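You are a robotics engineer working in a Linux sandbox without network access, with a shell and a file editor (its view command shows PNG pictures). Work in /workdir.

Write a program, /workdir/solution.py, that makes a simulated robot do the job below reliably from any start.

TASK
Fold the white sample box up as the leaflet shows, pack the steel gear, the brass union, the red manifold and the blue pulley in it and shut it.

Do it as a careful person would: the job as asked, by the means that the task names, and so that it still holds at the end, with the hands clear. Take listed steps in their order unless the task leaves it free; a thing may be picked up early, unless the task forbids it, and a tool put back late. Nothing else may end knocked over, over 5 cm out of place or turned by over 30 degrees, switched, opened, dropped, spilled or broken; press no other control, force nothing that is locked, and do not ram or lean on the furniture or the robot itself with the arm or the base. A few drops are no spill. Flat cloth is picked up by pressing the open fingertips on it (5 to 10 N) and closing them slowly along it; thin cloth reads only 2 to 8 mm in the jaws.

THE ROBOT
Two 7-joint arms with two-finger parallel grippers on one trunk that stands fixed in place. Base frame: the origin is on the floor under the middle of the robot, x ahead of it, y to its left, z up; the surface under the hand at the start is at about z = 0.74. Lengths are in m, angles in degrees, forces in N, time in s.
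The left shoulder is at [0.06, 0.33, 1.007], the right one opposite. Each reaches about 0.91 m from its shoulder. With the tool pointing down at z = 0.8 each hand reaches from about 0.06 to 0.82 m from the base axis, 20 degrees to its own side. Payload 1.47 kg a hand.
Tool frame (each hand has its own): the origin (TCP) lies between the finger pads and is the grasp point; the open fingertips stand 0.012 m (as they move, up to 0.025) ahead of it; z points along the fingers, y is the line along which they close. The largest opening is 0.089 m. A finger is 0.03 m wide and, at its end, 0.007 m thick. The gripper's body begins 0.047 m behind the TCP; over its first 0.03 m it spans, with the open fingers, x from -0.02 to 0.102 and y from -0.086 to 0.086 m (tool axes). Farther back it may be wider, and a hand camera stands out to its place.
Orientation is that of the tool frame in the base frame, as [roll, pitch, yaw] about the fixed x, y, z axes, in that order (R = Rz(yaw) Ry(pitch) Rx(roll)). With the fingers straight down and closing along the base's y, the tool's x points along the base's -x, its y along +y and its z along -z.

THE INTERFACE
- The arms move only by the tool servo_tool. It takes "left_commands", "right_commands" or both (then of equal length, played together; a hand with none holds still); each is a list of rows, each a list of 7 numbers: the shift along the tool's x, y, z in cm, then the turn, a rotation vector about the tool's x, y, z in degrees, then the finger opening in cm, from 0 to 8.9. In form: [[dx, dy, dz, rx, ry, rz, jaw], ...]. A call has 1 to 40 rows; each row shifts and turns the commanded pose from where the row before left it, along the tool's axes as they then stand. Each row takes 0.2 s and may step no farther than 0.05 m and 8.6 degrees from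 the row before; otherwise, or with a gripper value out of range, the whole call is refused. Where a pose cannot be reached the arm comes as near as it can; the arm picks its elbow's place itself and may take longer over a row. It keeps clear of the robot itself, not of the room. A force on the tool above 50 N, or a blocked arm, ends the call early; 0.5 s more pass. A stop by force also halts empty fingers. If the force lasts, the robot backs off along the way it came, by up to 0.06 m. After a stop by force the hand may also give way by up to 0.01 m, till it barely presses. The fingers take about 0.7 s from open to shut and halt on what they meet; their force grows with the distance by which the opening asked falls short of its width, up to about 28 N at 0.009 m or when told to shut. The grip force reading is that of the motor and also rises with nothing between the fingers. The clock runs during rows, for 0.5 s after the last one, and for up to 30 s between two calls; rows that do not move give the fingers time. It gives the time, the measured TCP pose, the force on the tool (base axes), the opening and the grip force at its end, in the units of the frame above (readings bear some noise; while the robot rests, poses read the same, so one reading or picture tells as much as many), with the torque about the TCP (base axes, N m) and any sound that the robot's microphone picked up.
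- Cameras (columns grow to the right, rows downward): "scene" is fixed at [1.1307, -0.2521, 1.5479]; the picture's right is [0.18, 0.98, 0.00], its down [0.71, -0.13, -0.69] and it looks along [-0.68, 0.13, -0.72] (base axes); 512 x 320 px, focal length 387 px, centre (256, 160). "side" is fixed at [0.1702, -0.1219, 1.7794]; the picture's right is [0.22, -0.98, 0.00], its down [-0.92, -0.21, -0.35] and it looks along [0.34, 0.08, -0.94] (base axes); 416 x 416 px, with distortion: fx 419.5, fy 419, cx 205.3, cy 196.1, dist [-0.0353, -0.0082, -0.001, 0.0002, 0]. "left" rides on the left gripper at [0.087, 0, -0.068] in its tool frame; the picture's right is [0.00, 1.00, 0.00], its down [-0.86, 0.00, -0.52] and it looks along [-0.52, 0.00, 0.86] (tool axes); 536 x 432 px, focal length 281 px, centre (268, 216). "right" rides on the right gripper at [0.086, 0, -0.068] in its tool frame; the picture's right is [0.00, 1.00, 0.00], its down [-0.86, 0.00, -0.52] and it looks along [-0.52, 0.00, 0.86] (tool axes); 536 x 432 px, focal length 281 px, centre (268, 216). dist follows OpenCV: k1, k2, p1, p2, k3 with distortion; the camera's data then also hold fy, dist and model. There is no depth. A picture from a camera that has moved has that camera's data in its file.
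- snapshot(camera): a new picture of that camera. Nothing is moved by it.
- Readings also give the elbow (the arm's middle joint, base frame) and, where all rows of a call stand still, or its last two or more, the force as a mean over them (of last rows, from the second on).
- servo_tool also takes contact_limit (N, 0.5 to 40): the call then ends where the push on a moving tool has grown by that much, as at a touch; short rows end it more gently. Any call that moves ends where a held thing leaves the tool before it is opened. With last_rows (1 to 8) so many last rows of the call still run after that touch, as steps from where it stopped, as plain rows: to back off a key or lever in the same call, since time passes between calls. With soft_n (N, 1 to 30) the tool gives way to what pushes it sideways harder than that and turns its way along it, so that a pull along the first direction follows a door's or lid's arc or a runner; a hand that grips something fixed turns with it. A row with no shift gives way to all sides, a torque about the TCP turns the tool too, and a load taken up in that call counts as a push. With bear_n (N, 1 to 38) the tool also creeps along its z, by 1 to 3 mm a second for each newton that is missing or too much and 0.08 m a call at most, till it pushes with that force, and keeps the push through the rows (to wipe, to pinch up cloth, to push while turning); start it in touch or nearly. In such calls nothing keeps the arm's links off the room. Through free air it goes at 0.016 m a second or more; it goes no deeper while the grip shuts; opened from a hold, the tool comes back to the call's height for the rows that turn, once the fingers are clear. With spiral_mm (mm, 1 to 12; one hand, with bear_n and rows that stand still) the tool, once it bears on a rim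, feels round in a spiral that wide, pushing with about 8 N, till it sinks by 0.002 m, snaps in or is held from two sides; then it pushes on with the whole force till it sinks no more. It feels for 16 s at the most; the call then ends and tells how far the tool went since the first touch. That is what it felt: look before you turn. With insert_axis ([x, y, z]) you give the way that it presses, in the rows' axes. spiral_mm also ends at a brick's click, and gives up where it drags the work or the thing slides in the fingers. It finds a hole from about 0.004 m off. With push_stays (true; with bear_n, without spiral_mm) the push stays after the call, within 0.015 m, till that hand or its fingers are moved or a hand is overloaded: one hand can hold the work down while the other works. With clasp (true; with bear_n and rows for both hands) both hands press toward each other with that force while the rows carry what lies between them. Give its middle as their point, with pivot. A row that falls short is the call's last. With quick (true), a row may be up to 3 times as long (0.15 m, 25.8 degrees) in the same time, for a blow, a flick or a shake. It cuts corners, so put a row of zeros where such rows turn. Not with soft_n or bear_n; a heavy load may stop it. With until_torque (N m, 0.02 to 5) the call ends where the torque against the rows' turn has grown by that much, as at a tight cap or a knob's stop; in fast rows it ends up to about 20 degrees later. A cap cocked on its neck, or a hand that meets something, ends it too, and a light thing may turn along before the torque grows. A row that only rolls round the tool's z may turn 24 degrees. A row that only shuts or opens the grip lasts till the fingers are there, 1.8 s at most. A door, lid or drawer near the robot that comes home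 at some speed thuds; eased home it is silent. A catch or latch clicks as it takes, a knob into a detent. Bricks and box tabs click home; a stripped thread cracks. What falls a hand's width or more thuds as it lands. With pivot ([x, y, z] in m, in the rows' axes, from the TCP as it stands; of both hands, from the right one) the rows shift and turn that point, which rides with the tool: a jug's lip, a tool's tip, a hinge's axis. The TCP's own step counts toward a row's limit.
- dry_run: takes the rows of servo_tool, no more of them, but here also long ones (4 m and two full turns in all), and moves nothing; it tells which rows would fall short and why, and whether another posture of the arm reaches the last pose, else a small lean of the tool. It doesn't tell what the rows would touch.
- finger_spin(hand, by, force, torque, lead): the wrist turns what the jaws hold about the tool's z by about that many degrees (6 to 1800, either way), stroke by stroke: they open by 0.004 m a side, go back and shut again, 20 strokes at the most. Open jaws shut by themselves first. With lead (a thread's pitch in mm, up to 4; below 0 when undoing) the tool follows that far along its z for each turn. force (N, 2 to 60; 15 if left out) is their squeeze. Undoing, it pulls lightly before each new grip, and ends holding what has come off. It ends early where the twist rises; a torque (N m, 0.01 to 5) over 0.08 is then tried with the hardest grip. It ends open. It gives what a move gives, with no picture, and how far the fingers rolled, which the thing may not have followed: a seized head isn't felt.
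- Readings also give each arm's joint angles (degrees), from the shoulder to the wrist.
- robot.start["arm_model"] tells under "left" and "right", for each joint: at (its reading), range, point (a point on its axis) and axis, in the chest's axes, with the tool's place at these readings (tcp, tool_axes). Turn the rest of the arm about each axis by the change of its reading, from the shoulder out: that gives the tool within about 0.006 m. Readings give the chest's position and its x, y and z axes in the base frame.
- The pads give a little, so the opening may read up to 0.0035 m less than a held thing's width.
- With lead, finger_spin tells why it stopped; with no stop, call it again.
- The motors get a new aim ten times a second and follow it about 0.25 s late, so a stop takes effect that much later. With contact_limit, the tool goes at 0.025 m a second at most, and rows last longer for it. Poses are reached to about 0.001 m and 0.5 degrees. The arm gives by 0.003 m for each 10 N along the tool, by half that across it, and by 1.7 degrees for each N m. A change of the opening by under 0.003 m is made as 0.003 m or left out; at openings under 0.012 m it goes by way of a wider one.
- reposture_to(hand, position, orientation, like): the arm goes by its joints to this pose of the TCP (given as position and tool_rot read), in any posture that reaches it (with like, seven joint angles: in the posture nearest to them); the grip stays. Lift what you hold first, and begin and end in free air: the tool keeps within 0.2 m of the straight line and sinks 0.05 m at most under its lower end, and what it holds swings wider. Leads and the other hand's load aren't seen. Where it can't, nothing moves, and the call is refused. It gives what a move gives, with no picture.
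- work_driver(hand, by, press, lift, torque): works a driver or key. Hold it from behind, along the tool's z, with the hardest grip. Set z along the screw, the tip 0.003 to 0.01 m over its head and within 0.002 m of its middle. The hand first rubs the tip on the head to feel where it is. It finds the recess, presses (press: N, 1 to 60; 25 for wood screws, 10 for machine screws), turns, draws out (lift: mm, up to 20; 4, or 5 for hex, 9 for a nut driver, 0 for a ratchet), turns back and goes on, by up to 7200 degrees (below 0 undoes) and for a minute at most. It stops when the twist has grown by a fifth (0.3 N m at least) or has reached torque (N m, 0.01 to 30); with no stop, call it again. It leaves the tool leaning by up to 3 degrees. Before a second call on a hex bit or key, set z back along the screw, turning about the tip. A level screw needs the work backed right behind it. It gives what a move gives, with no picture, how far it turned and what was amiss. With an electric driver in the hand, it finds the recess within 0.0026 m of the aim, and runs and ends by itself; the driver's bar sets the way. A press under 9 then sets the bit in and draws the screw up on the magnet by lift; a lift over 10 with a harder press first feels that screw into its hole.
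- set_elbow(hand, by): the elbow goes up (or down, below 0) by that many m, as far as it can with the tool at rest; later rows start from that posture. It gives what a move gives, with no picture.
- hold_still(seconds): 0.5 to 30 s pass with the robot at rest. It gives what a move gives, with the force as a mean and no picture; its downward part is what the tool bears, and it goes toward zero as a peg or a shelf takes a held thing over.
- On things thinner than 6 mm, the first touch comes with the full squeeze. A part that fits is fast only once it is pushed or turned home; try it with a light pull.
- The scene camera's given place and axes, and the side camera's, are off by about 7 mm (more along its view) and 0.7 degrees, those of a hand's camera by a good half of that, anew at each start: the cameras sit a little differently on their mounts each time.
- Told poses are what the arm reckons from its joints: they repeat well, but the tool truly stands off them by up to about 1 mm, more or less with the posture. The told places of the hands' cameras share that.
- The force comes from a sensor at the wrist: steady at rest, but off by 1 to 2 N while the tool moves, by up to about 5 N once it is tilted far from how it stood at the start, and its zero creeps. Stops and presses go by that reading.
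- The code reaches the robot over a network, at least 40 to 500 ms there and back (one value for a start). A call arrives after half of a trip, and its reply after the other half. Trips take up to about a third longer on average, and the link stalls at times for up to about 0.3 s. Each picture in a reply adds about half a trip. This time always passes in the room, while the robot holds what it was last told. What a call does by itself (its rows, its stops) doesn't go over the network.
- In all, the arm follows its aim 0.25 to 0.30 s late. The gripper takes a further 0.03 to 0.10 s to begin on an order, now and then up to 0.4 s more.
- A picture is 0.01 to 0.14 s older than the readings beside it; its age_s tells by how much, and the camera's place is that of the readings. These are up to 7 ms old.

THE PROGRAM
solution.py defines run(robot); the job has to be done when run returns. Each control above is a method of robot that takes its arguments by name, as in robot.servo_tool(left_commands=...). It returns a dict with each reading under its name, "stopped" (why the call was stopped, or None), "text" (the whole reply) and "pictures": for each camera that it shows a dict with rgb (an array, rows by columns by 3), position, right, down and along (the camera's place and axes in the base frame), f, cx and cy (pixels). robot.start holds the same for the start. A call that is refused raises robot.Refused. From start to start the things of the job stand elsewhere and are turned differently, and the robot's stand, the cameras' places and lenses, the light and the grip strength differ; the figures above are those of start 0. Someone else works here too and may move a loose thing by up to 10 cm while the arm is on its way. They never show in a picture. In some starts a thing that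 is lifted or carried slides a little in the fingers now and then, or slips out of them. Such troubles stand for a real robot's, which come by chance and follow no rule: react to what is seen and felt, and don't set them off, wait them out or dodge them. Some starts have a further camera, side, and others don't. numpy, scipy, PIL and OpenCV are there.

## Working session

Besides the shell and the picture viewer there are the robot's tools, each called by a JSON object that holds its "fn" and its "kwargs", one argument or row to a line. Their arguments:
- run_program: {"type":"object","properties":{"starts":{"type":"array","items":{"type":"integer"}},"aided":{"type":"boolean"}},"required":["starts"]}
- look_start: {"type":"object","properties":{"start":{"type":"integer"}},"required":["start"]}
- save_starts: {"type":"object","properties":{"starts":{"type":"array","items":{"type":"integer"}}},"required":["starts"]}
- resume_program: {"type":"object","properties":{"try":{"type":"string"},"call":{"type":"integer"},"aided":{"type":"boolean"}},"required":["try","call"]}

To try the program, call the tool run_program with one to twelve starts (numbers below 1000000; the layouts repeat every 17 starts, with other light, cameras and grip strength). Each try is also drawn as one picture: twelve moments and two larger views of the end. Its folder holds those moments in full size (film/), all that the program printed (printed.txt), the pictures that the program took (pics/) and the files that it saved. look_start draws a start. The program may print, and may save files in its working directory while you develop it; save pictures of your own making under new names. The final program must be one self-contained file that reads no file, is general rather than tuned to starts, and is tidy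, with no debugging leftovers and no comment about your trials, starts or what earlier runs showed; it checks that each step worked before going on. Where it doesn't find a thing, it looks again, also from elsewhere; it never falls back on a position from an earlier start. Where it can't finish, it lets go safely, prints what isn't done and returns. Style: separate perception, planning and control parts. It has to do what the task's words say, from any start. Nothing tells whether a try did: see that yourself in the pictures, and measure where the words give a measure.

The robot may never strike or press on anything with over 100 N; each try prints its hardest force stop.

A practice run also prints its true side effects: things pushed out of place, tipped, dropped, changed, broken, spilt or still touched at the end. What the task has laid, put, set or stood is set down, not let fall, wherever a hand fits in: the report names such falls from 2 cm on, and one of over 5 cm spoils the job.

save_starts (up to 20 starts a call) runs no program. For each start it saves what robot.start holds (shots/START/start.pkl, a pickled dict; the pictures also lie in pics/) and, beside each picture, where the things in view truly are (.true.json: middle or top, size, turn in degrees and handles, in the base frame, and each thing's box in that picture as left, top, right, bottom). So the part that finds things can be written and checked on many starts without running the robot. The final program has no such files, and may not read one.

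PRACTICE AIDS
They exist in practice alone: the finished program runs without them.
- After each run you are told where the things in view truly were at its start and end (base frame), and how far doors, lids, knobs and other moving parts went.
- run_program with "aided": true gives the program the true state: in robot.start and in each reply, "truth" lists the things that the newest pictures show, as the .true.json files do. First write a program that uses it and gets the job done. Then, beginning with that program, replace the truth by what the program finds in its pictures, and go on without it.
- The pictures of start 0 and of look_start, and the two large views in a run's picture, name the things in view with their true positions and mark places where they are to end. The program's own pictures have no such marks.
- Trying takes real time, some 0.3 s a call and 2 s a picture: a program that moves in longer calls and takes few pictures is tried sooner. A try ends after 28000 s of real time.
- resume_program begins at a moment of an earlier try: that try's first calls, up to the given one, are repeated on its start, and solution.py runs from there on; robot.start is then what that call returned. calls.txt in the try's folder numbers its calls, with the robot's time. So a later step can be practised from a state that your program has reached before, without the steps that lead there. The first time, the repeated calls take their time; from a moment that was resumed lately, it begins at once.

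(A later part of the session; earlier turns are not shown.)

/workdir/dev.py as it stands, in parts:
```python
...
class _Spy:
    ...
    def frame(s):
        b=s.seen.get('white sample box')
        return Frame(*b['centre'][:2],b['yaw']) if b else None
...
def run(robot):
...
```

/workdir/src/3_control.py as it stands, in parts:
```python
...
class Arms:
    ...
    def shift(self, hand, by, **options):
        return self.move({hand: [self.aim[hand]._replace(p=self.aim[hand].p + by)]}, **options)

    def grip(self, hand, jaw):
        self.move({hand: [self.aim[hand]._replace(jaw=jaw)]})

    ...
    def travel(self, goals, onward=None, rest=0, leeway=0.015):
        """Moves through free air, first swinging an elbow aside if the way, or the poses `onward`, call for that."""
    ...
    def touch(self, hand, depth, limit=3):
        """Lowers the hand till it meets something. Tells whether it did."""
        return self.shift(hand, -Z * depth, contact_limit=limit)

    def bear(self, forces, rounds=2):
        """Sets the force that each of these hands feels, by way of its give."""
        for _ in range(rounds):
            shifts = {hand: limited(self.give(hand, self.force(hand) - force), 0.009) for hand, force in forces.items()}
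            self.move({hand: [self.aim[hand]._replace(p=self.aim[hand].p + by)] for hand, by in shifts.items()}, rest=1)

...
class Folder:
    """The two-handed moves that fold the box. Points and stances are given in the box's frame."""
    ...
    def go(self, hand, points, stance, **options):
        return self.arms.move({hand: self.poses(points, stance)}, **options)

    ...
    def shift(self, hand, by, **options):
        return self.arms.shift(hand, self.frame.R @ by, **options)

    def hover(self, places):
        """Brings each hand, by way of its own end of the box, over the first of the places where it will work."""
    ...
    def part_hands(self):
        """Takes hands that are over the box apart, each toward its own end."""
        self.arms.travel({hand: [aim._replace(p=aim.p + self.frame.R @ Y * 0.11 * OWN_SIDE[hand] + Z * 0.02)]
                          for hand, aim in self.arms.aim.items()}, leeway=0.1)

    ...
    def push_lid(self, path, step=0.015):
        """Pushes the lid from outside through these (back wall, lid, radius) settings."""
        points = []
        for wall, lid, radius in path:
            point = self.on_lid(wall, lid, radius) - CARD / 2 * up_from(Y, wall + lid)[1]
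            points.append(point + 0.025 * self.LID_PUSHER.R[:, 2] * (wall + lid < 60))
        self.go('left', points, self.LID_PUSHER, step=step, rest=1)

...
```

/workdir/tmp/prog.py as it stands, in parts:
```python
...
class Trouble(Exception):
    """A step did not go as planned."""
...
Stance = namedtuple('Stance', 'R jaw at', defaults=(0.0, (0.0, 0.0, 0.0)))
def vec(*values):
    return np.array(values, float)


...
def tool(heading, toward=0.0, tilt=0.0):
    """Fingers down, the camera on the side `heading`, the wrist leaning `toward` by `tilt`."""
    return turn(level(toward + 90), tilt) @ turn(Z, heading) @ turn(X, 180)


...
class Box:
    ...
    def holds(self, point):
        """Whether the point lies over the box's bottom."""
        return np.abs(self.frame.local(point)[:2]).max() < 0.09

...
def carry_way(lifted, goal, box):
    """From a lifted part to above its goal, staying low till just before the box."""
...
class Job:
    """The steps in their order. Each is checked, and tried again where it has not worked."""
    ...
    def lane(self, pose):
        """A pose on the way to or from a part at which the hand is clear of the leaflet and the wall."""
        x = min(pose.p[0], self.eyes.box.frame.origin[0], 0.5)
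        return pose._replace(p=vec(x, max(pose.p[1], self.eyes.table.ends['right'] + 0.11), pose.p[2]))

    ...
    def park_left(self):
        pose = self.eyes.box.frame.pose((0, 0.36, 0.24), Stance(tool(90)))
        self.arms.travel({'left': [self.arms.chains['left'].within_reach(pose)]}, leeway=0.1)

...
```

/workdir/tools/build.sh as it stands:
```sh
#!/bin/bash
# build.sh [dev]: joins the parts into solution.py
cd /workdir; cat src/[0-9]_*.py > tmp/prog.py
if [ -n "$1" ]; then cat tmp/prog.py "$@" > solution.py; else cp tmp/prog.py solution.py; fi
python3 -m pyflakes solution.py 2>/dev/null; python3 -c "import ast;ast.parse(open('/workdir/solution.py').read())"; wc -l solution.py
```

```bash
cd /workdir; sed -i 's/return self.tip(.left., self.LID_PUSHER)\[2\] < 0.054/return self.tip('"'"'left'"'"', self.LID_PUSHER)[2] < 0.066/' src/3_control.py; grep -n "0.066" src/3_control.py
for r in runs/047_*; do echo $r $(grep -m1 '## look' $r/log.txt | cut -c1-40) $(grep INJECT $r/log.txt); done
cat > dev_fault.py <<'EOF'


def _dev(job):
    b=job.robot.seen.get('white sample box'); x,y=b['centre'][:2] if b else (0,0); n=[]
    at=lambda a,c:abs(x-a)+abs(y-c)<0.004
    arms=job.arms
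    def drop(which,offset,outside=False):
        old_carry,old_set=Job.carry,Job.set_down; cur=[]
        def carry(self,name,to_box): cur[:]=[name,to_box]; return old_carry(self,name,to_box)
        def set_down(self,pose,back):
            if n or cur!=[which,True] or not self.eyes.box.holds(pose.p): return old_set(self,pose,back)
            n.append(1); print('INJECT',which,offset)
            pose=pose._replace(p=pose.p+self.eyes.box.frame.R@vec(*offset,0),jaw=0.0)
            if outside: return old_set(self,pose,back)
            way=carry_way(arms.aim['right'],pose,self.eyes.box)
            arms.travel({'right':[self.lane(arms.aim['right']),self.lane(way[0])]+way})
            arms.grip('right',arms.pose('right').jaw+0.01)
            raise Trouble('injected slip')
        Job.carry,Job.set_down=carry,set_down
    def shove(step,by):
        old=getattr(job,step)
        def new():
            print('INJECT shove before',step)
            f=Folder(arms,job.eyes.box,job.eyes.table); f.DRAG={'right':(vec(0,0,0),Stance(tool(-90),0.06))}
            if step=='pack': job.park_left()
            f.hover({'right':[f.DRAG['right']]}); f.go('right',[Z*0.014],f.DRAG['right'][1]); arms.touch('right',0.022); arms.bear({'right':12*Z})
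            arms.shift('right',vec(*by,0),step=0.009); arms.shift('right',Z*0.12); f.part_hands(); old()
        setattr(job,step,new)
    def no_tuck():
        old=Folder.tuck_flap; m=[]
        def tuck_flap(self):
            if m: return old(self)
            m.append(1); print('INJECT no tucker')
            self.go('right',[vec(0,-0.2,0.12)],self.TUCKER)
            self.push_lid([(90,lid,0.13) for lid in (66,70,73,76,79)],step=0.01)
            self.go('right',[vec(0,-0.17,0.10)],self.TUCKER)
        Folder.tuck_flap=tuck_flap
    if at(.447,0): no_tuck()
    if at(.628,-.023): no_tuck()
    if at(.469,.109): drop('blue pulley',(-0.025,0.025))
    if at(.518,.129): shove('pack',(0.02,0.05))
    job.run()
EOF
tools/build.sh dev.py dev_fault.py
```

```text
557:        tucked = [self.BEFORE_FLAP, vec(0, -0.084, 0.066), self.BEFORE_FLAP]
577:        self.go('right', points + [vec(0, -0.0835, 0.066)], self.TUCKER, step=0.005, rest=1)
587:        return self.tip('left', self.LID_PUSHER)[2] < 0.066
runs/047_start11 ## look 459 53 -11.8 err 1.1 -2.4 0.2
runs/047_start17 ## look 447 -1 -9.7 err 0.3 -0.7 0.3 ## INJECT no tucker
runs/047_start19 ## look 627 -25 10.4 err -1.2 -2.2 -0.6 ## INJECT steel gear (-0.03, -0.04)
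runs/047_start25 ## look 470 107 -5.7 err 0.5 -2.1 0.3 ## INJECT blue pulley (-0.025, 0.025)
runs/047_start26 ## look 439 4 -27.0 err -1.7 -0.5 -0.0 ## INJECT red manifold (0, -0.14)
runs/047_start29 ## look 601 73 -7.8 err -1.0 -0.7 0.2 ## INJECT shove before fold_ears
runs/047_start30 ## look 518 128 15.0 err 0.2 -0.9 -0.0 ## INJECT shove before pack
runs/047_start31 ## look 499 112 -1.2 err 0.1 -1.4 -0.2 ## INJECT red manifold (-0.05, 0.03)
runs/047_start33 ## look 481 -27 23.1 err 0.8 0.1 0.1 ## INJECT steel gear (-0.09, -0.09)
runs/047_start7 ## look 575 -13 26.3 err 1.3 -0.2 0.3
2101 solution.py
```

```bash
cd /workdir; cat src/0_geometry.py src/2_planning.py
```

```text
"""Folds the sample box as its leaflet shows, packs the four parts and shuts it.

The file has five parts: geometry (frames, the hand and the box's cutting
pattern), perception, planning, control, and the job that ties them together.
Lengths are in metres, angles in degrees and forces in newtons.
"""
import re
from collections import namedtuple
from contextlib import suppress

import cv2
import numpy as np
from scipy.spatial.transform import Rotation


class Trouble(Exception):
    """A step did not go as planned."""


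# =============================================================================
# Geometry
# =============================================================================

X, Y, Z = np.eye(3)
HANDS = ('left', 'right')
OWN_SIDE = {'left': 1, 'right': -1}
TABLE_HEIGHT = 0.74
WIDEST = 0.089
CAMERA_ON_TOOL = np.array([0.087, 0.0, -0.068])

Pose = namedtuple('Pose', 'p R jaw')
# How a hand is held: its orientation, its opening and the point that does the
# work, given in tool axes from the middle of the fingertips.
Stance = namedtuple('Stance', 'R jaw at', defaults=(0.0, (0.0, 0.0, 0.0)))


def vec(*values):
    return np.array(values, float)


def sin(angle):
    return np.sin(np.radians(angle))


def cos(angle):
    return np.cos(np.radians(angle))


def bearing(v):
    return np.degrees(np.arctan2(v[1], v[0]))


def limited(v, most):
    """The vector, shortened to that length if it is longer."""
    return v * min(1, most / (np.linalg.norm(v) + 1e-12))


def level(angle):
    """The level unit vector with that bearing."""
    return vec(cos(angle), sin(angle), 0)


def turn(axis, angle):
    """The rotation about a unit axis."""
    return cv2.Rodrigues(np.asarray(axis, float) * np.radians(angle))[0]


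def turn_between(R0, R1):
    """The rotation vector from R0 to R1, in R0's axes and in degrees."""
    return Rotation.from_matrix(R0.T @ R1).as_rotvec(degrees=True)


def tool(heading, toward=0.0, tilt=0.0):
    """Fingers down, the camera on the side `heading`, the wrist leaning `toward` by `tilt`."""
    return turn(level(toward + 90), tilt) @ turn(Z, heading) @ turn(X, 180)


def heading_and_lean(R):
    """Undoes `tool`: the heading, and the lean as a level vector toward the wrist, in degrees."""
    toward = bearing(-R[:, 2])
    tilt = np.degrees(np.arccos(np.clip(-R[2, 2], -1, 1)))
    return bearing(turn(level(toward + 90), -tilt) @ R[:, 0]), tilt * level(toward)


def nearest(angle, to):
    """The same direction as `angle`, within half a turn of `to`."""
    return to + (angle - to + 180) % 360 - 180


def pad(heading, outward, tilt, jaw):
    """The stance in which the outer finger's pad works on a panel, leaning outward."""
    R = tool(heading, bearing(outward), tilt)
    return Stance(R, jaw, (0.0, np.sign(R[:, 1] @ outward) * jaw / 2, 0.0))


def raised(pose, height):
    return pose._replace(p=pose.p + Z * height)


def tip_depth(jaw):
    """How far the fingertips stand ahead of the TCP at that opening."""
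    return np.sqrt(0.055 ** 2 - (jaw / 2 - 0.009) ** 2) - 0.0299


def finger_blocks(jaw):
    """Blocks (lowest corner, highest corner) round both fingers, in tool axes."""
    tip, half = tip_depth(jaw), jaw / 2
    blocks = []
    for inner, outer, ahead, behind in ((0, 0.009, 0, 0.02), (0, 0.013, 0.02, 0.04),
                                        (0, 0.028, 0.04, 0.05), (-half, 0.041, 0.05, 0.075)):
        for side in (1, -1):
            low, high = sorted((side * (half + inner), side * (half + outer)))
            blocks.append((vec(-0.016, low, tip - behind), vec(0.016, high, tip - ahead)))
    return blocks


def hand_blocks(jaw):
    """The fingers, what they close on, the gripper's body, its motor, the camera and the wrist."""
    return finger_blocks(jaw) + [
        (vec(-0.016, -jaw / 2, -0.045), vec(0.016, jaw / 2, tip_depth(jaw))),
        (vec(-0.022, -0.052, -0.150), vec(0.038, 0.052, -0.045)),
        (vec(-0.056, -0.025, -0.125), vec(-0.022, 0.025, -0.080)),
        (vec(0.038, -0.022, -0.100), vec(0.102, 0.022, -0.060)),
        (vec(-0.050, -0.050, -0.300), vec(0.050, 0.050, -0.150))]


def corners(low, high):
    return np.array([(x, y, z) for x in (low[0], high[0]) for y in (low[1], high[1])
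                     for z in (low[2], high[2])])


class Frame:
    """A level frame on the table top."""

    def __init__(self, x, y, yaw, z=TABLE_HEIGHT):
        self.origin, self.yaw, self.R = vec(x, y, z), yaw, turn(Z, yaw)

    def moved(self, dx=0.0, dy=0.0, dyaw=0.0):
        x, y, z = self.origin
        return Frame(x + dx, y + dy, self.yaw + dyaw, z)

    def is_near(self, other, distance, angle):
        return np.linalg.norm(self.origin - other.origin) < distance and abs(self.yaw - other.yaw) < angle

    def point(self, local):
        return self.origin + np.asarray(local, float) @ self.R.T

    def local(self, point):
        return (np.asarray(point, float) - self.origin) @ self.R

    def pose(self, local, stance):
        """The TCP pose that puts the stance's working point on a point of this frame."""
        R = self.R @ stance.R
        return Pose(self.point(local) - R @ (stance.at + Z * tip_depth(stance.jaw)), R, stance.jaw)


# The cutting pattern lies in the box's frame: the origin is under the middle of
# the bottom, y runs toward the lid and x toward the side far from the robot.
CARD = 0.003
Panel = namedtuple('Panel', 'parent hinge outward length outline')
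SIDES = {1: 'far', -1: 'near'}
ENDS = {1: 'back', -1: 'front'}


def cutting_pattern():
    """Every panel by name, parents first. A panel folds up about its hinge."""
    panels = {}

    def add(name, parent, outward, hinge_at, length, outline):
        hinge = outward * hinge_at + Z * CARD / 2
        panels[name] = Panel(parent, hinge, outward, length, np.array(outline, float))

    def both_ways(*half):
        return list(half) + [(-x, y) for x, y in reversed(half)]

    add('bottom', None, Y, 0.0, 0.0, both_ways((0.0915, -0.0965), (0.0915, 0.0967)))
    add('front wall', 'bottom', -Y, 0.0965, 0.0511, both_ways((0.0925, -0.0965), (0.0925, -0.1476)))
    add('wall top', 'front wall', -Y, 0.1476, 0.0067, both_ways((0.0885, -0.1476), (0.0885, -0.1543)))
    add('inner wall', 'wall top', -Y, 0.1543, 0.0487, both_ways(
        (0.0888, -0.1543), (0.086, -0.2028), (0.067, -0.2028), (0.067, -0.2058), (0.034, -0.2058),
        (0.034, -0.2028)))
    add('back wall', 'bottom', Y, 0.0967, 0.0507, both_ways((0.091, 0.0967), (0.091, 0.1474)))
    add('lid', 'back wall', Y, 0.1474, 0.183, both_ways((0.0875, 0.1474), (0.0875, 0.3304)))
    add('flap', 'lid', Y, 0.3304, 0.044, both_ways((0.0825, 0.3304), (0.0705, 0.3743)))
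    side = vec((0.0915, -0.0932), (0.1425, -0.0932), (0.1425, 0.0932), (0.0915, 0.0932))
    ear = vec((0.0945, 0.0932), (0.1405, 0.0932), (0.1405, 0.133), (0.1305, 0.1525), (0.0945, 0.1525))
    wing = vec((0.0875, 0.1545), (0.097, 0.157), (0.1128, 0.171), (0.1215, 0.185), (0.13, 0.202),
               (0.13, 0.308), (0.0875, 0.3248))
    for sx, which in SIDES.items():
        add(f'{which} side', 'bottom', sx * X, 0.0915, 0.051, side * (sx, 1))
        add(f'{which} wing', 'lid', sx * X, 0.087, 0.043, wing * (sx, 1))
        for sy, end in ENDS.items():
            add(f'{which} {end} ear', f'{which} side', sy * Y, 0.0932, 0.059, ear * (sx, sy))
    return panels


PANELS = cutting_pattern()


def along_outline(outline, spacing):
    """Points along a closed outline, and the outward normal at each, in space."""
    following = np.roll(outline, -1, axis=0)
    sense = np.sign(np.sum(outline[:, 0] * following[:, 1] - outline[:, 1] * following[:, 0]))
    points, normals = [], []
    for a, b in zip(outline, following):
        length = np.linalg.norm(b - a)
        count = int(round(length / spacing))
        for k in range(count):
            points.append((*(a + (b - a) * (k + 0.5) / count), 0.0))
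            normals.append(sense * vec(b[1] - a[1], a[0] - b[0], 0) / length)
    return np.array(points), np.array(normals)


RIMS = {name: along_outline(panel.outline, 0.006) for name, panel in PANELS.items()}


# Once its tabs are home, the front wall holds all of these panels square.
LOCKED = dict.fromkeys(('front wall', 'wall top', 'inner wall', 'far side', 'near side', 'far front ear',
                        'near front ear'), 90.0)


class Box:
    """Where the box lies and how far each panel is folded."""

    def __init__(self, frame, angles=None):
        self.frame = frame
        self.angles = dict(dict.fromkeys(PANELS, 0.0), **(angles or {}))

    def placed(self, frame):
        return Box(frame, self.angles)

    def folded(self, angles):
        return Box(self.frame, dict(self.angles, **angles))

    def is_locked(self):
        return LOCKED.items() <= self.angles.items()

    def holds(self, point):
        """Whether the point lies over the box's bottom."""
        return np.abs(self.frame.local(point)[:2]).max() < 0.09

    def placements(self):
        """For each panel the rotation and shift from the cutting pattern to the base frame."""
        found = {None: (self.frame.R, self.frame.origin)}
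        for name, panel in PANELS.items():
            R, shift = found[panel.parent]
            fold = turn((panel.outward[1], -panel.outward[0], 0), self.angles[name])
            found[name] = (R @ fold, shift + R @ (panel.hinge - fold @ panel.hinge))
        del found[None]
        return found

    def rim(self):
        """Points along the edges of all panels, in the base frame."""
        return np.vstack([(RIMS[name][0] + Z * CARD / 2) @ R.T + shift
                          for name, (R, shift) in self.placements().items()])


def upright(radius, *heights):
    return np.array([level(a) * radius + Z * z for a in range(0, 360, 20) for z in heights])


def lying(radius, length, sides, height):
    return np.array([(x, radius * cos(a), height + radius * sin(a))
                     for a in np.arange(sides) * 360 / sides for x in (-length / 2, length / 2)])


# Each part as it lies: length, width and height, whether it is round, its place in the box, the convex
# pieces that show its colour, and how well a patch of that colour has to fit them.
Kind = namedtuple('Kind', 'size is_round place pieces least_fit')
KINDS = {
    'steel gear': Kind(vec(0.047, 0.047, 0.016), True, (0.036, 0.033), [upright(0.0225, 0.013, 0.016)], 0.72),
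    'brass union': Kind(vec(0.052, 0.025, 0.022), False, (-0.036, -0.035),
                        [lying(0.0125, 0.025, 6, 0.011), lying(0.006, 0.052, 12, 0.011)], 0.45),
    'red manifold': Kind(vec(0.060, 0.030, 0.018), False, (0.036, -0.035),
                         [corners((-0.03, -0.015, 0), (0.03, 0.015, 0.018))], 0.45),
    'blue pulley': Kind(vec(0.045, 0.045, 0.018), True, (-0.036, 0.033), [upright(0.0225, 0, 0.018)], 0.45)}


# =============================================================================
# Planning
# =============================================================================

class Chain:
    """One arm's joints, to foresee what it can reach and where its elbow will go."""

    def __init__(self, hand, model, chest):
        self.side = OWN_SIDE[hand]
        self.start, self.limits = np.array(model['at']), np.array(model['range'])
        self.points, self.tcp = model['point'] + chest, model['tcp'] + chest
        self.axes = model['axis'] / np.linalg.norm(model['axis'], axis=1, keepdims=True)
        self.R = Rotation.from_matrix(np.transpose(model['tool_axes'])).as_matrix()
        self.shoulder = self.points[0]

    def forward(self, joints):
        """Each joint's point and axis, and the TCP's position and orientation."""
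        R, shift, points, axes = np.eye(3), np.zeros(3), [], []
        for point, axis, change in zip(self.points, self.axes, joints - self.start):
            points.append(R @ point + shift)
            axes.append(R @ axis)
            R = R @ turn(axis, change)
            shift = points[-1] - R @ point
        return np.array(points), np.array(axes), R @ self.tcp + shift, R @ self.R

    def jacobian(self, joints):
        points, axes, p, R = self.forward(joints)
        return np.vstack([np.cross(axes, p - points).T, axes.T]), p, R

    def step(self, joints, pose):
        """The least joint motion toward a pose, which is what the servo makes."""
        jacobian, p, R = self.jacobian(joints)
        error = np.concatenate([pose.p - p, cv2.Rodrigues(pose.R @ R.T)[0][:, 0]])
        return joints + np.degrees(jacobian.T @ np.linalg.solve(jacobian @ jacobian.T + 1e-4 * np.eye(6), error))

    def swivels(self, joints):
        """The ways to swing the elbow round with the tool at rest, each a list of postures in steps."""
        pose = Pose(*self.forward(joints)[2:], 0.0)
        idle = np.linalg.svd(self.jacobian(joints)[0])[2][-1]
        found = [[]]
        for way in (idle, -idle):
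            posture, trail = joints, []
            for count in range(1, 81):
                onward = np.linalg.svd(self.jacobian(posture)[0])[2][-1]
                way = onward * np.sign(onward @ way)
                posture = self.step(posture + 4 * way, pose)
                if (np.linalg.norm(self.elbow(posture) - self.elbow(joints)) > 0.25
                        or self.slack(posture) < min(3, self.slack(joints))):
                    break
                if count % 4 == 0:
                    trail = trail + [posture]
                    found.append(trail)
        return found

    def elbow(self, joints):
        return self.forward(joints)[0][3]

    def outermost(self, joints):
        """How far the elbow and the bulge of the forearm stand out to the arm's own side."""
        points, axes, _, _ = self.forward(joints)
        elbow, wrist = self.side * points[[3, 4], 1]
        return max(elbow, (elbow + wrist) / 2) + 0.09 * abs(axes[3, 1]) + 0.05

    def follow(self, joints, poses):
        """The postures that the servo goes through along these poses."""
        postures = []
        for pose in poses:
            joints = self.step(joints, pose)
            postures.append(joints)
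        return postures

    def slack(self, joints):
        """Degrees left to the nearest joint limit."""
        return min(np.min(joints - self.limits[:, 0]), np.min(self.limits[:, 1] - joints))

    def span(self, pose):
        """How far the wrist is from the shoulder."""
        return np.linalg.norm(pose.p - 0.247 * pose.R[:, 2] - self.shoulder)

    def stretch(self, pose):
        """How much farther the wrist would have to go than it comfortably does."""
        return self.span(pose) - 0.705

    def crowding(self, pose):
        """How much nearer the wrist would have to come than it comfortably does."""
        return 0.275 - self.span(pose)

    def within_reach(self, pose):
        """The pose, drawn back toward the shoulder as far as need be."""
        back = level(bearing(self.shoulder - pose.p))
        poses = (pose._replace(p=pose.p + back * distance) for distance in np.arange(0, 0.5, 0.01))
        return next((nearer for nearer in poses if self.stretch(nearer) < 0), pose)

    def give(self, joints):
        """The matrix that turns a force on the hand into how far the hand gives way."""
        levers = self.jacobian(joints)[0][:3]
        return 0.00108 * levers @ levers.T + 0.00023 * np.eye(3)

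    def swivel_for(self, joints, poses, bound):
        """The postures to go through before these poses, if any.

        They keep the elbow high and within `bound` sideways, and the joints off their limits. With the
        shoulder turned little, the upper arm leans forward and back as the hand moves, rather than outward.
        """
        def cost(trail):
            start = trail[-1] if trail else joints
            postures = np.array([start] + self.follow(start, poses))
            excess = np.maximum([self.outermost(posture) + 0.012 - bound for posture in postures], 0)
            cramped = max(15 - min(self.slack(posture) for posture in postures), 0)
            turned = max(abs(postures[-1, 0]) - 45, 0)
            return (120 * excess.max() ** 2 + 60 * excess[-1] ** 2 + 0.01 * cramped + 0.001 * turned
                    - self.elbow(postures[-1])[2] + 0.015 * bool(trail) + 0.001 * len(trail))
        return min(self.swivels(joints), key=cost)[::-2][::-1]

    def poses_within(self, joints, poses, bound):
        """How many of the poses the servo gets through before it takes the elbow beyond the bound."""
        bound = max(bound, self.outermost(joints) + 0.001)
        postures = self.follow(joints, poses)
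        return next((k for k, posture in enumerate(postures) if self.outermost(posture) > bound), len(poses))

    def route(self, start, heading, goals):
        """Poses from `start` through the goals, turning the way round that the wrist can."""
        poses = []
        for goal in goals:
            lean = heading_and_lean(start.R)[1]
            goal_heading, goal_lean = heading_and_lean(goal.R)
            goal_heading = nearest(goal_heading, bearing(goal.p - self.shoulder))
            angle = abs(goal_heading - heading) + np.linalg.norm(goal_lean - lean)
            count = int(max(np.linalg.norm(goal.p - start.p) / 0.035, angle / 7.5)) + 1
            for t in np.arange(1, count + 1) / count:
                leaning = lean + t * (goal_lean - lean)
                R = tool(heading + t * (goal_heading - heading), bearing(leaning), np.linalg.norm(leaning))
                poses.append(Pose(start.p + t * (goal.p - start.p), R, goal.jaw))
            start, heading = goal, goal_heading
        return poses

    def heading(self, joints):
        """The tool's heading, counted as far round as the wrist is wound."""
        _, _, p, R = self.forward(joints)
        return nearest(heading_and_lean(R)[0], bearing(p - self.shoulder) + self.side * joints[6])


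# ----- Where to fold ----------------------------------------------------------

# How a panel is creased: which hand folds it with what heading, where along the
# hinge it pries and pushes, and where and how the other hand holds the box down.
Crease = namedtuple('Crease', 'folder heading pry_at push_at holder hold_at hold_stance')
CREASES = {
    'flap': Crease('left', 0, 0 * X, 0 * X, 'right', vec(0, 0.215, 0), Stance(tool(0, -90, 25))),
    'inner wall': Crease('right', 0, 0 * X, 0 * X, 'left', vec(0, 0.05, 0), Stance(tool(90, 90, 22))),
    'far side': Crease('right', -90, 0.02 * Y, -0.03 * Y, 'left', vec(-0.03, 0.03, 0), Stance(tool(90, 110, 25))),
    'near side': Crease('right', -90, 0.02 * Y, -0.03 * Y, 'left', vec(0.03, 0.03, 0), Stance(tool(90, 70, 25))),
    'far wing': Crease('left', 90, 0.25 * Y, 0.28 * Y, 'right', vec(-0.03, 0.215, 0), Stance(tool(180, -110, 25))),
    'near wing': Crease('left', 90, 0.25 * Y, 0.28 * Y, 'right', vec(0.03, 0.215, 0), Stance(tool(0, -70, 25)))}


def rectangle(half_width, front, back):
    outline = vec((half_width, front), (half_width, back), (-half_width, back), (-half_width, front))
    return along_outline(outline, 0.01)[0]


def in_the_way(part, frame):
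    """Whether the part lies where the blank or a fingertip goes when the box is folded there."""
    x, y, _ = frame.local(part.frame.origin)
    zones = ((0.175, -0.18), (0.1, -0.215), (0.03, -0.245))
    distance = min(np.hypot(max(abs(x) - half_width, 0), max(front - y, y - 0.42, 0)) for half_width, front in zones)
    return distance < np.linalg.norm(KINDS[part.name].size[:2]) / 2


def choose_spot(table, parts, chains, ground):
    """Where to fold: the bottom on the table, room before the leaflet, everything within reach.

    The near side had better not end flush with the table's edge, which would catch the prying finger.
    """
    room, support = rectangle(0.19, -0.19, 0.39), rectangle(0.085, -0.2, 0.37)
    reaches = []
    for name, crease in CREASES.items():
        panel = PANELS[name]
        edge = panel.hinge + panel.outward * (panel.length + 0.01)
        reaches += [(crease.holder, crease.hold_at, crease.hold_stance),
                    (crease.folder, edge + crease.pry_at, pad(crease.heading, panel.outward, 8, 0.05))]

    def cost(frame):
        faults = (max(0.005 - table.room(frame.point(room)).min(), 0)
                  + max(0.012 - table.inside(frame.point(support)).min(), 0)
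                  + max(max(chains[hand].stretch(frame.pose(*where)) for hand, *where in reaches), 0))
        x, y, _ = frame.origin
        is_flush = -0.012 < table.inside(frame.point((-0.1425, 0.02, 0))) < 0.026
        return (100 * faults + 0.03 * is_flush + 0.02 * sum(in_the_way(part, frame) for part in parts)
                + 2 * abs(x - 0.47) + 0.5 * abs(y - 0.03) + 0.003 * abs(frame.yaw))
    return min((Frame(x, y, yaw, ground) for x in np.arange(0.37, 0.56, 0.005)
                for y in np.arange(-0.02, 0.09, 0.02) for yaw in range(-15, 16, 5)), key=cost)


def slide_path(start, goal, count):
    """Frames from one to the other, turning about the middle of the blank."""
    middle = vec(0, 0.085, 0)
    frames = []
    for t in np.arange(count + 1) / count:
        yaw = start.yaw + t * (goal.yaw - start.yaw)
        x, y, z = start.point(middle) + t * (goal.point(middle) - start.point(middle)) - turn(Z, yaw) @ middle
        frames.append(Frame(x, y, yaw, z))
    return frames


def beyond(start, goal):
    """Where to drag to so as to reach the goal, since the blank lags behind the fingers."""
    lag = np.clip(0.25 * (goal.origin - start.origin), -0.008, 0.008)
    return goal.moved(*lag[:2], np.clip(0.4 * (goal.yaw - start.yaw), -3, 3))


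def swept(part, box, spot):
    """Whether the blank would push the part on its way to the spot."""
    gaps = [np.linalg.norm(box.placed(frame).rim()[:, :2] - part.frame.origin[:2], axis=1).min()
            for frame in slide_path(box.frame, spot, 12)]
    return min(gaps) < min(KINDS[part.name].size[0] / 2 + 0.008, gaps[0] - 0.004)


# ----- Grasps -----------------------------------------------------------------

# A grasp in the base frame, with the opening to come down with and the room that the hand then has.
# A plain one can go straight into the box.
Grasp = namedtuple('Grasp', 'pose opening room is_plain')
TIP_HEIGHT = 0.004
HAND_HEIGHT = 0.085
GATE = -0.155  # how far before the box's middle a carried part has to be over its walls


def obstacles(table, box, parts):
    """Points on everything that the hand must not touch."""
    rim = box.rim()
    points = [table.tall_points, rim[rim[:, 2] > box.frame.origin[2] + 0.006]]
    for part in parts:
        (length, width, height), is_round = KINDS[part.name][:2]
        top = upright(width / 2, 0) if is_round else rectangle(length / 2, -width / 2, width / 2)
        points.append(part.frame.point(top + Z * (height - 0.005)))
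    return np.vstack(points)


def clearance(pose, points, table):
    """How far the right hand stays from the points, and from a wall just beyond the table's end."""
    local = (points - pose.p) @ pose.R
    blocks = hand_blocks(pose.jaw)
    to_points = min(np.linalg.norm(np.maximum(np.maximum(low - local, local - high), 0), axis=1).min(initial=1)
                    for low, high in blocks)
    to_wall = min((corners(*block) @ pose.R[1]).min() for block in blocks) + pose.p[1] - table.ends['right'] + 0.01
    return min(to_points, to_wall)


def grip_at(place, R, jaw):
    """The pose in which the fingers hold a part that stands on the place. They may lean along their width."""
    lean = R[2, 0]
    tip = place + Z * (TIP_HEIGHT + 0.015 * abs(lean)) + level(bearing(R[:, 0])) * 0.02 * lean
    return Pose(tip - R[:, 2] * tip_depth(jaw), R, jaw)


def choose_grasp(part, points, table, chain):
    """The best way for the right hand to take the part."""
    length, width, height = KINDS[part.name].size
    if KINDS[part.name].is_round:
        ways = [(heading, width) for heading in range(-165, 181, 15)]
    else:
        ways = [(part.frame.yaw + angle, length if angle % 180 else width) for angle in (0, 90, 180, 270)]
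    outward = bearing(part.frame.origin - chain.shoulder)
    rated = []
    for heading, jaw in ways:
        for tilt in (0, 15, -15, 30):
            pose = grip_at(part.frame.origin, tool(heading, heading + 180, tilt), jaw)
            over = raised(pose, HAND_HEIGHT)
            out_of_reach = max(chain.stretch(over), chain.crowding(over), 0)
            wound = abs(nearest(heading, outward) - outward)
            for margin in (0.026, 0.014):
                opening = min(jaw + margin, WIDEST)
                room = min(clearance(pose._replace(jaw=opening), points, table), 0.008)
                is_plain = jaw == width and abs(tilt) < 20
                cost = (400 * (0.008 - room) + 200 * out_of_reach + 0.1 * max(wound - 140, 0)
                        + 0.002 * wound + 0.03 * abs(tilt) + 30 * (0.026 - margin) + 0.8 * (not is_plain))
                rated.append((cost, Grasp(pose, opening, room, is_plain)))
    return min(rated, key=lambda item: item[0])[1]


def choose_parking(part, grasp, others, points, table, chain, spot):
    """A free place within easy reach and out of the way of the folding, and the pose that stands the part there."""
    def cost(frame):
        parked, place = part._replace(frame=frame), frame.origin
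        pose = grip_at(place, grasp.pose.R, grasp.opening)
        apart = min((np.linalg.norm(other.frame.origin - place) for other in others), default=1)
        reach = np.linalg.norm(place[:2] - chain.shoulder[:2])
        return (100 * max(0.01 - clearance(pose, points, table), 0) + 100 * max(chain.stretch(pose), 0)
                + 20 * max(0.1 - apart, 0) + 10 * max(0.07 - table.inside(place), 0)
                + 10 * max(0.12 - table.room(place), 0) + 10 * max(0.34 - reach, reach - 0.62, 0)
                + 10 * max(table.ends['right'] + 0.1 - place[1], 0)
                + 10 * in_the_way(parked, spot.moved(dy=-0.025)) + np.linalg.norm(place - part.frame.origin))
    frames = [Frame(x, y, part.frame.yaw) for x in np.arange(0.3, 0.75, 0.025) for y in np.arange(-0.55, -0.15, 0.025)]
    best = min((frame for frame in frames if table.inside(frame.origin) > 0.04), key=cost)
    return best, grip_at(best.origin, grasp.pose.R, grasp.pose.jaw)


def carry_height(pose, box):
    """How high a part is carried at that place: just over the other parts, or over the box's walls."""
    return 0.068 if box.is_locked() and box.frame.local(pose.p)[1] > GATE else 0.033


def carry_way(lifted, goal, box):
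    """From a lifted part to above its goal, staying low till just before the box."""
    over = raised(goal, carry_height(goal, box))
    if over.p[2] < lifted.p[2] + 0.02:
        return [raised(over, max(lifted.p[2] - over.p[2], 0))]
    gate = over._replace(p=over.p + box.frame.R[:, 1] * (GATE - box.frame.local(over.p)[1]))
    return [raised(gate, lifted.p[2] - gate.p[2]), gate, over]


def choose_packing(name, grasp, others, frame):
    """The part's own place in the box, or the freest if that is taken, and the pose that stands it there."""
    def room(place):
        return min([0.06] + [np.linalg.norm(other.frame.origin - place) for other in others])
    place = max((frame.point((*KINDS[whose].place, CARD)) for whose in (name, *KINDS)), key=room)
    R = turn(Z, frame.yaw - heading_and_lean(grasp.pose.R)[0]) @ grasp.pose.R
    return Frame(*place[:2], frame.yaw, place[2]), grip_at(place, R, grasp.pose.jaw)
```

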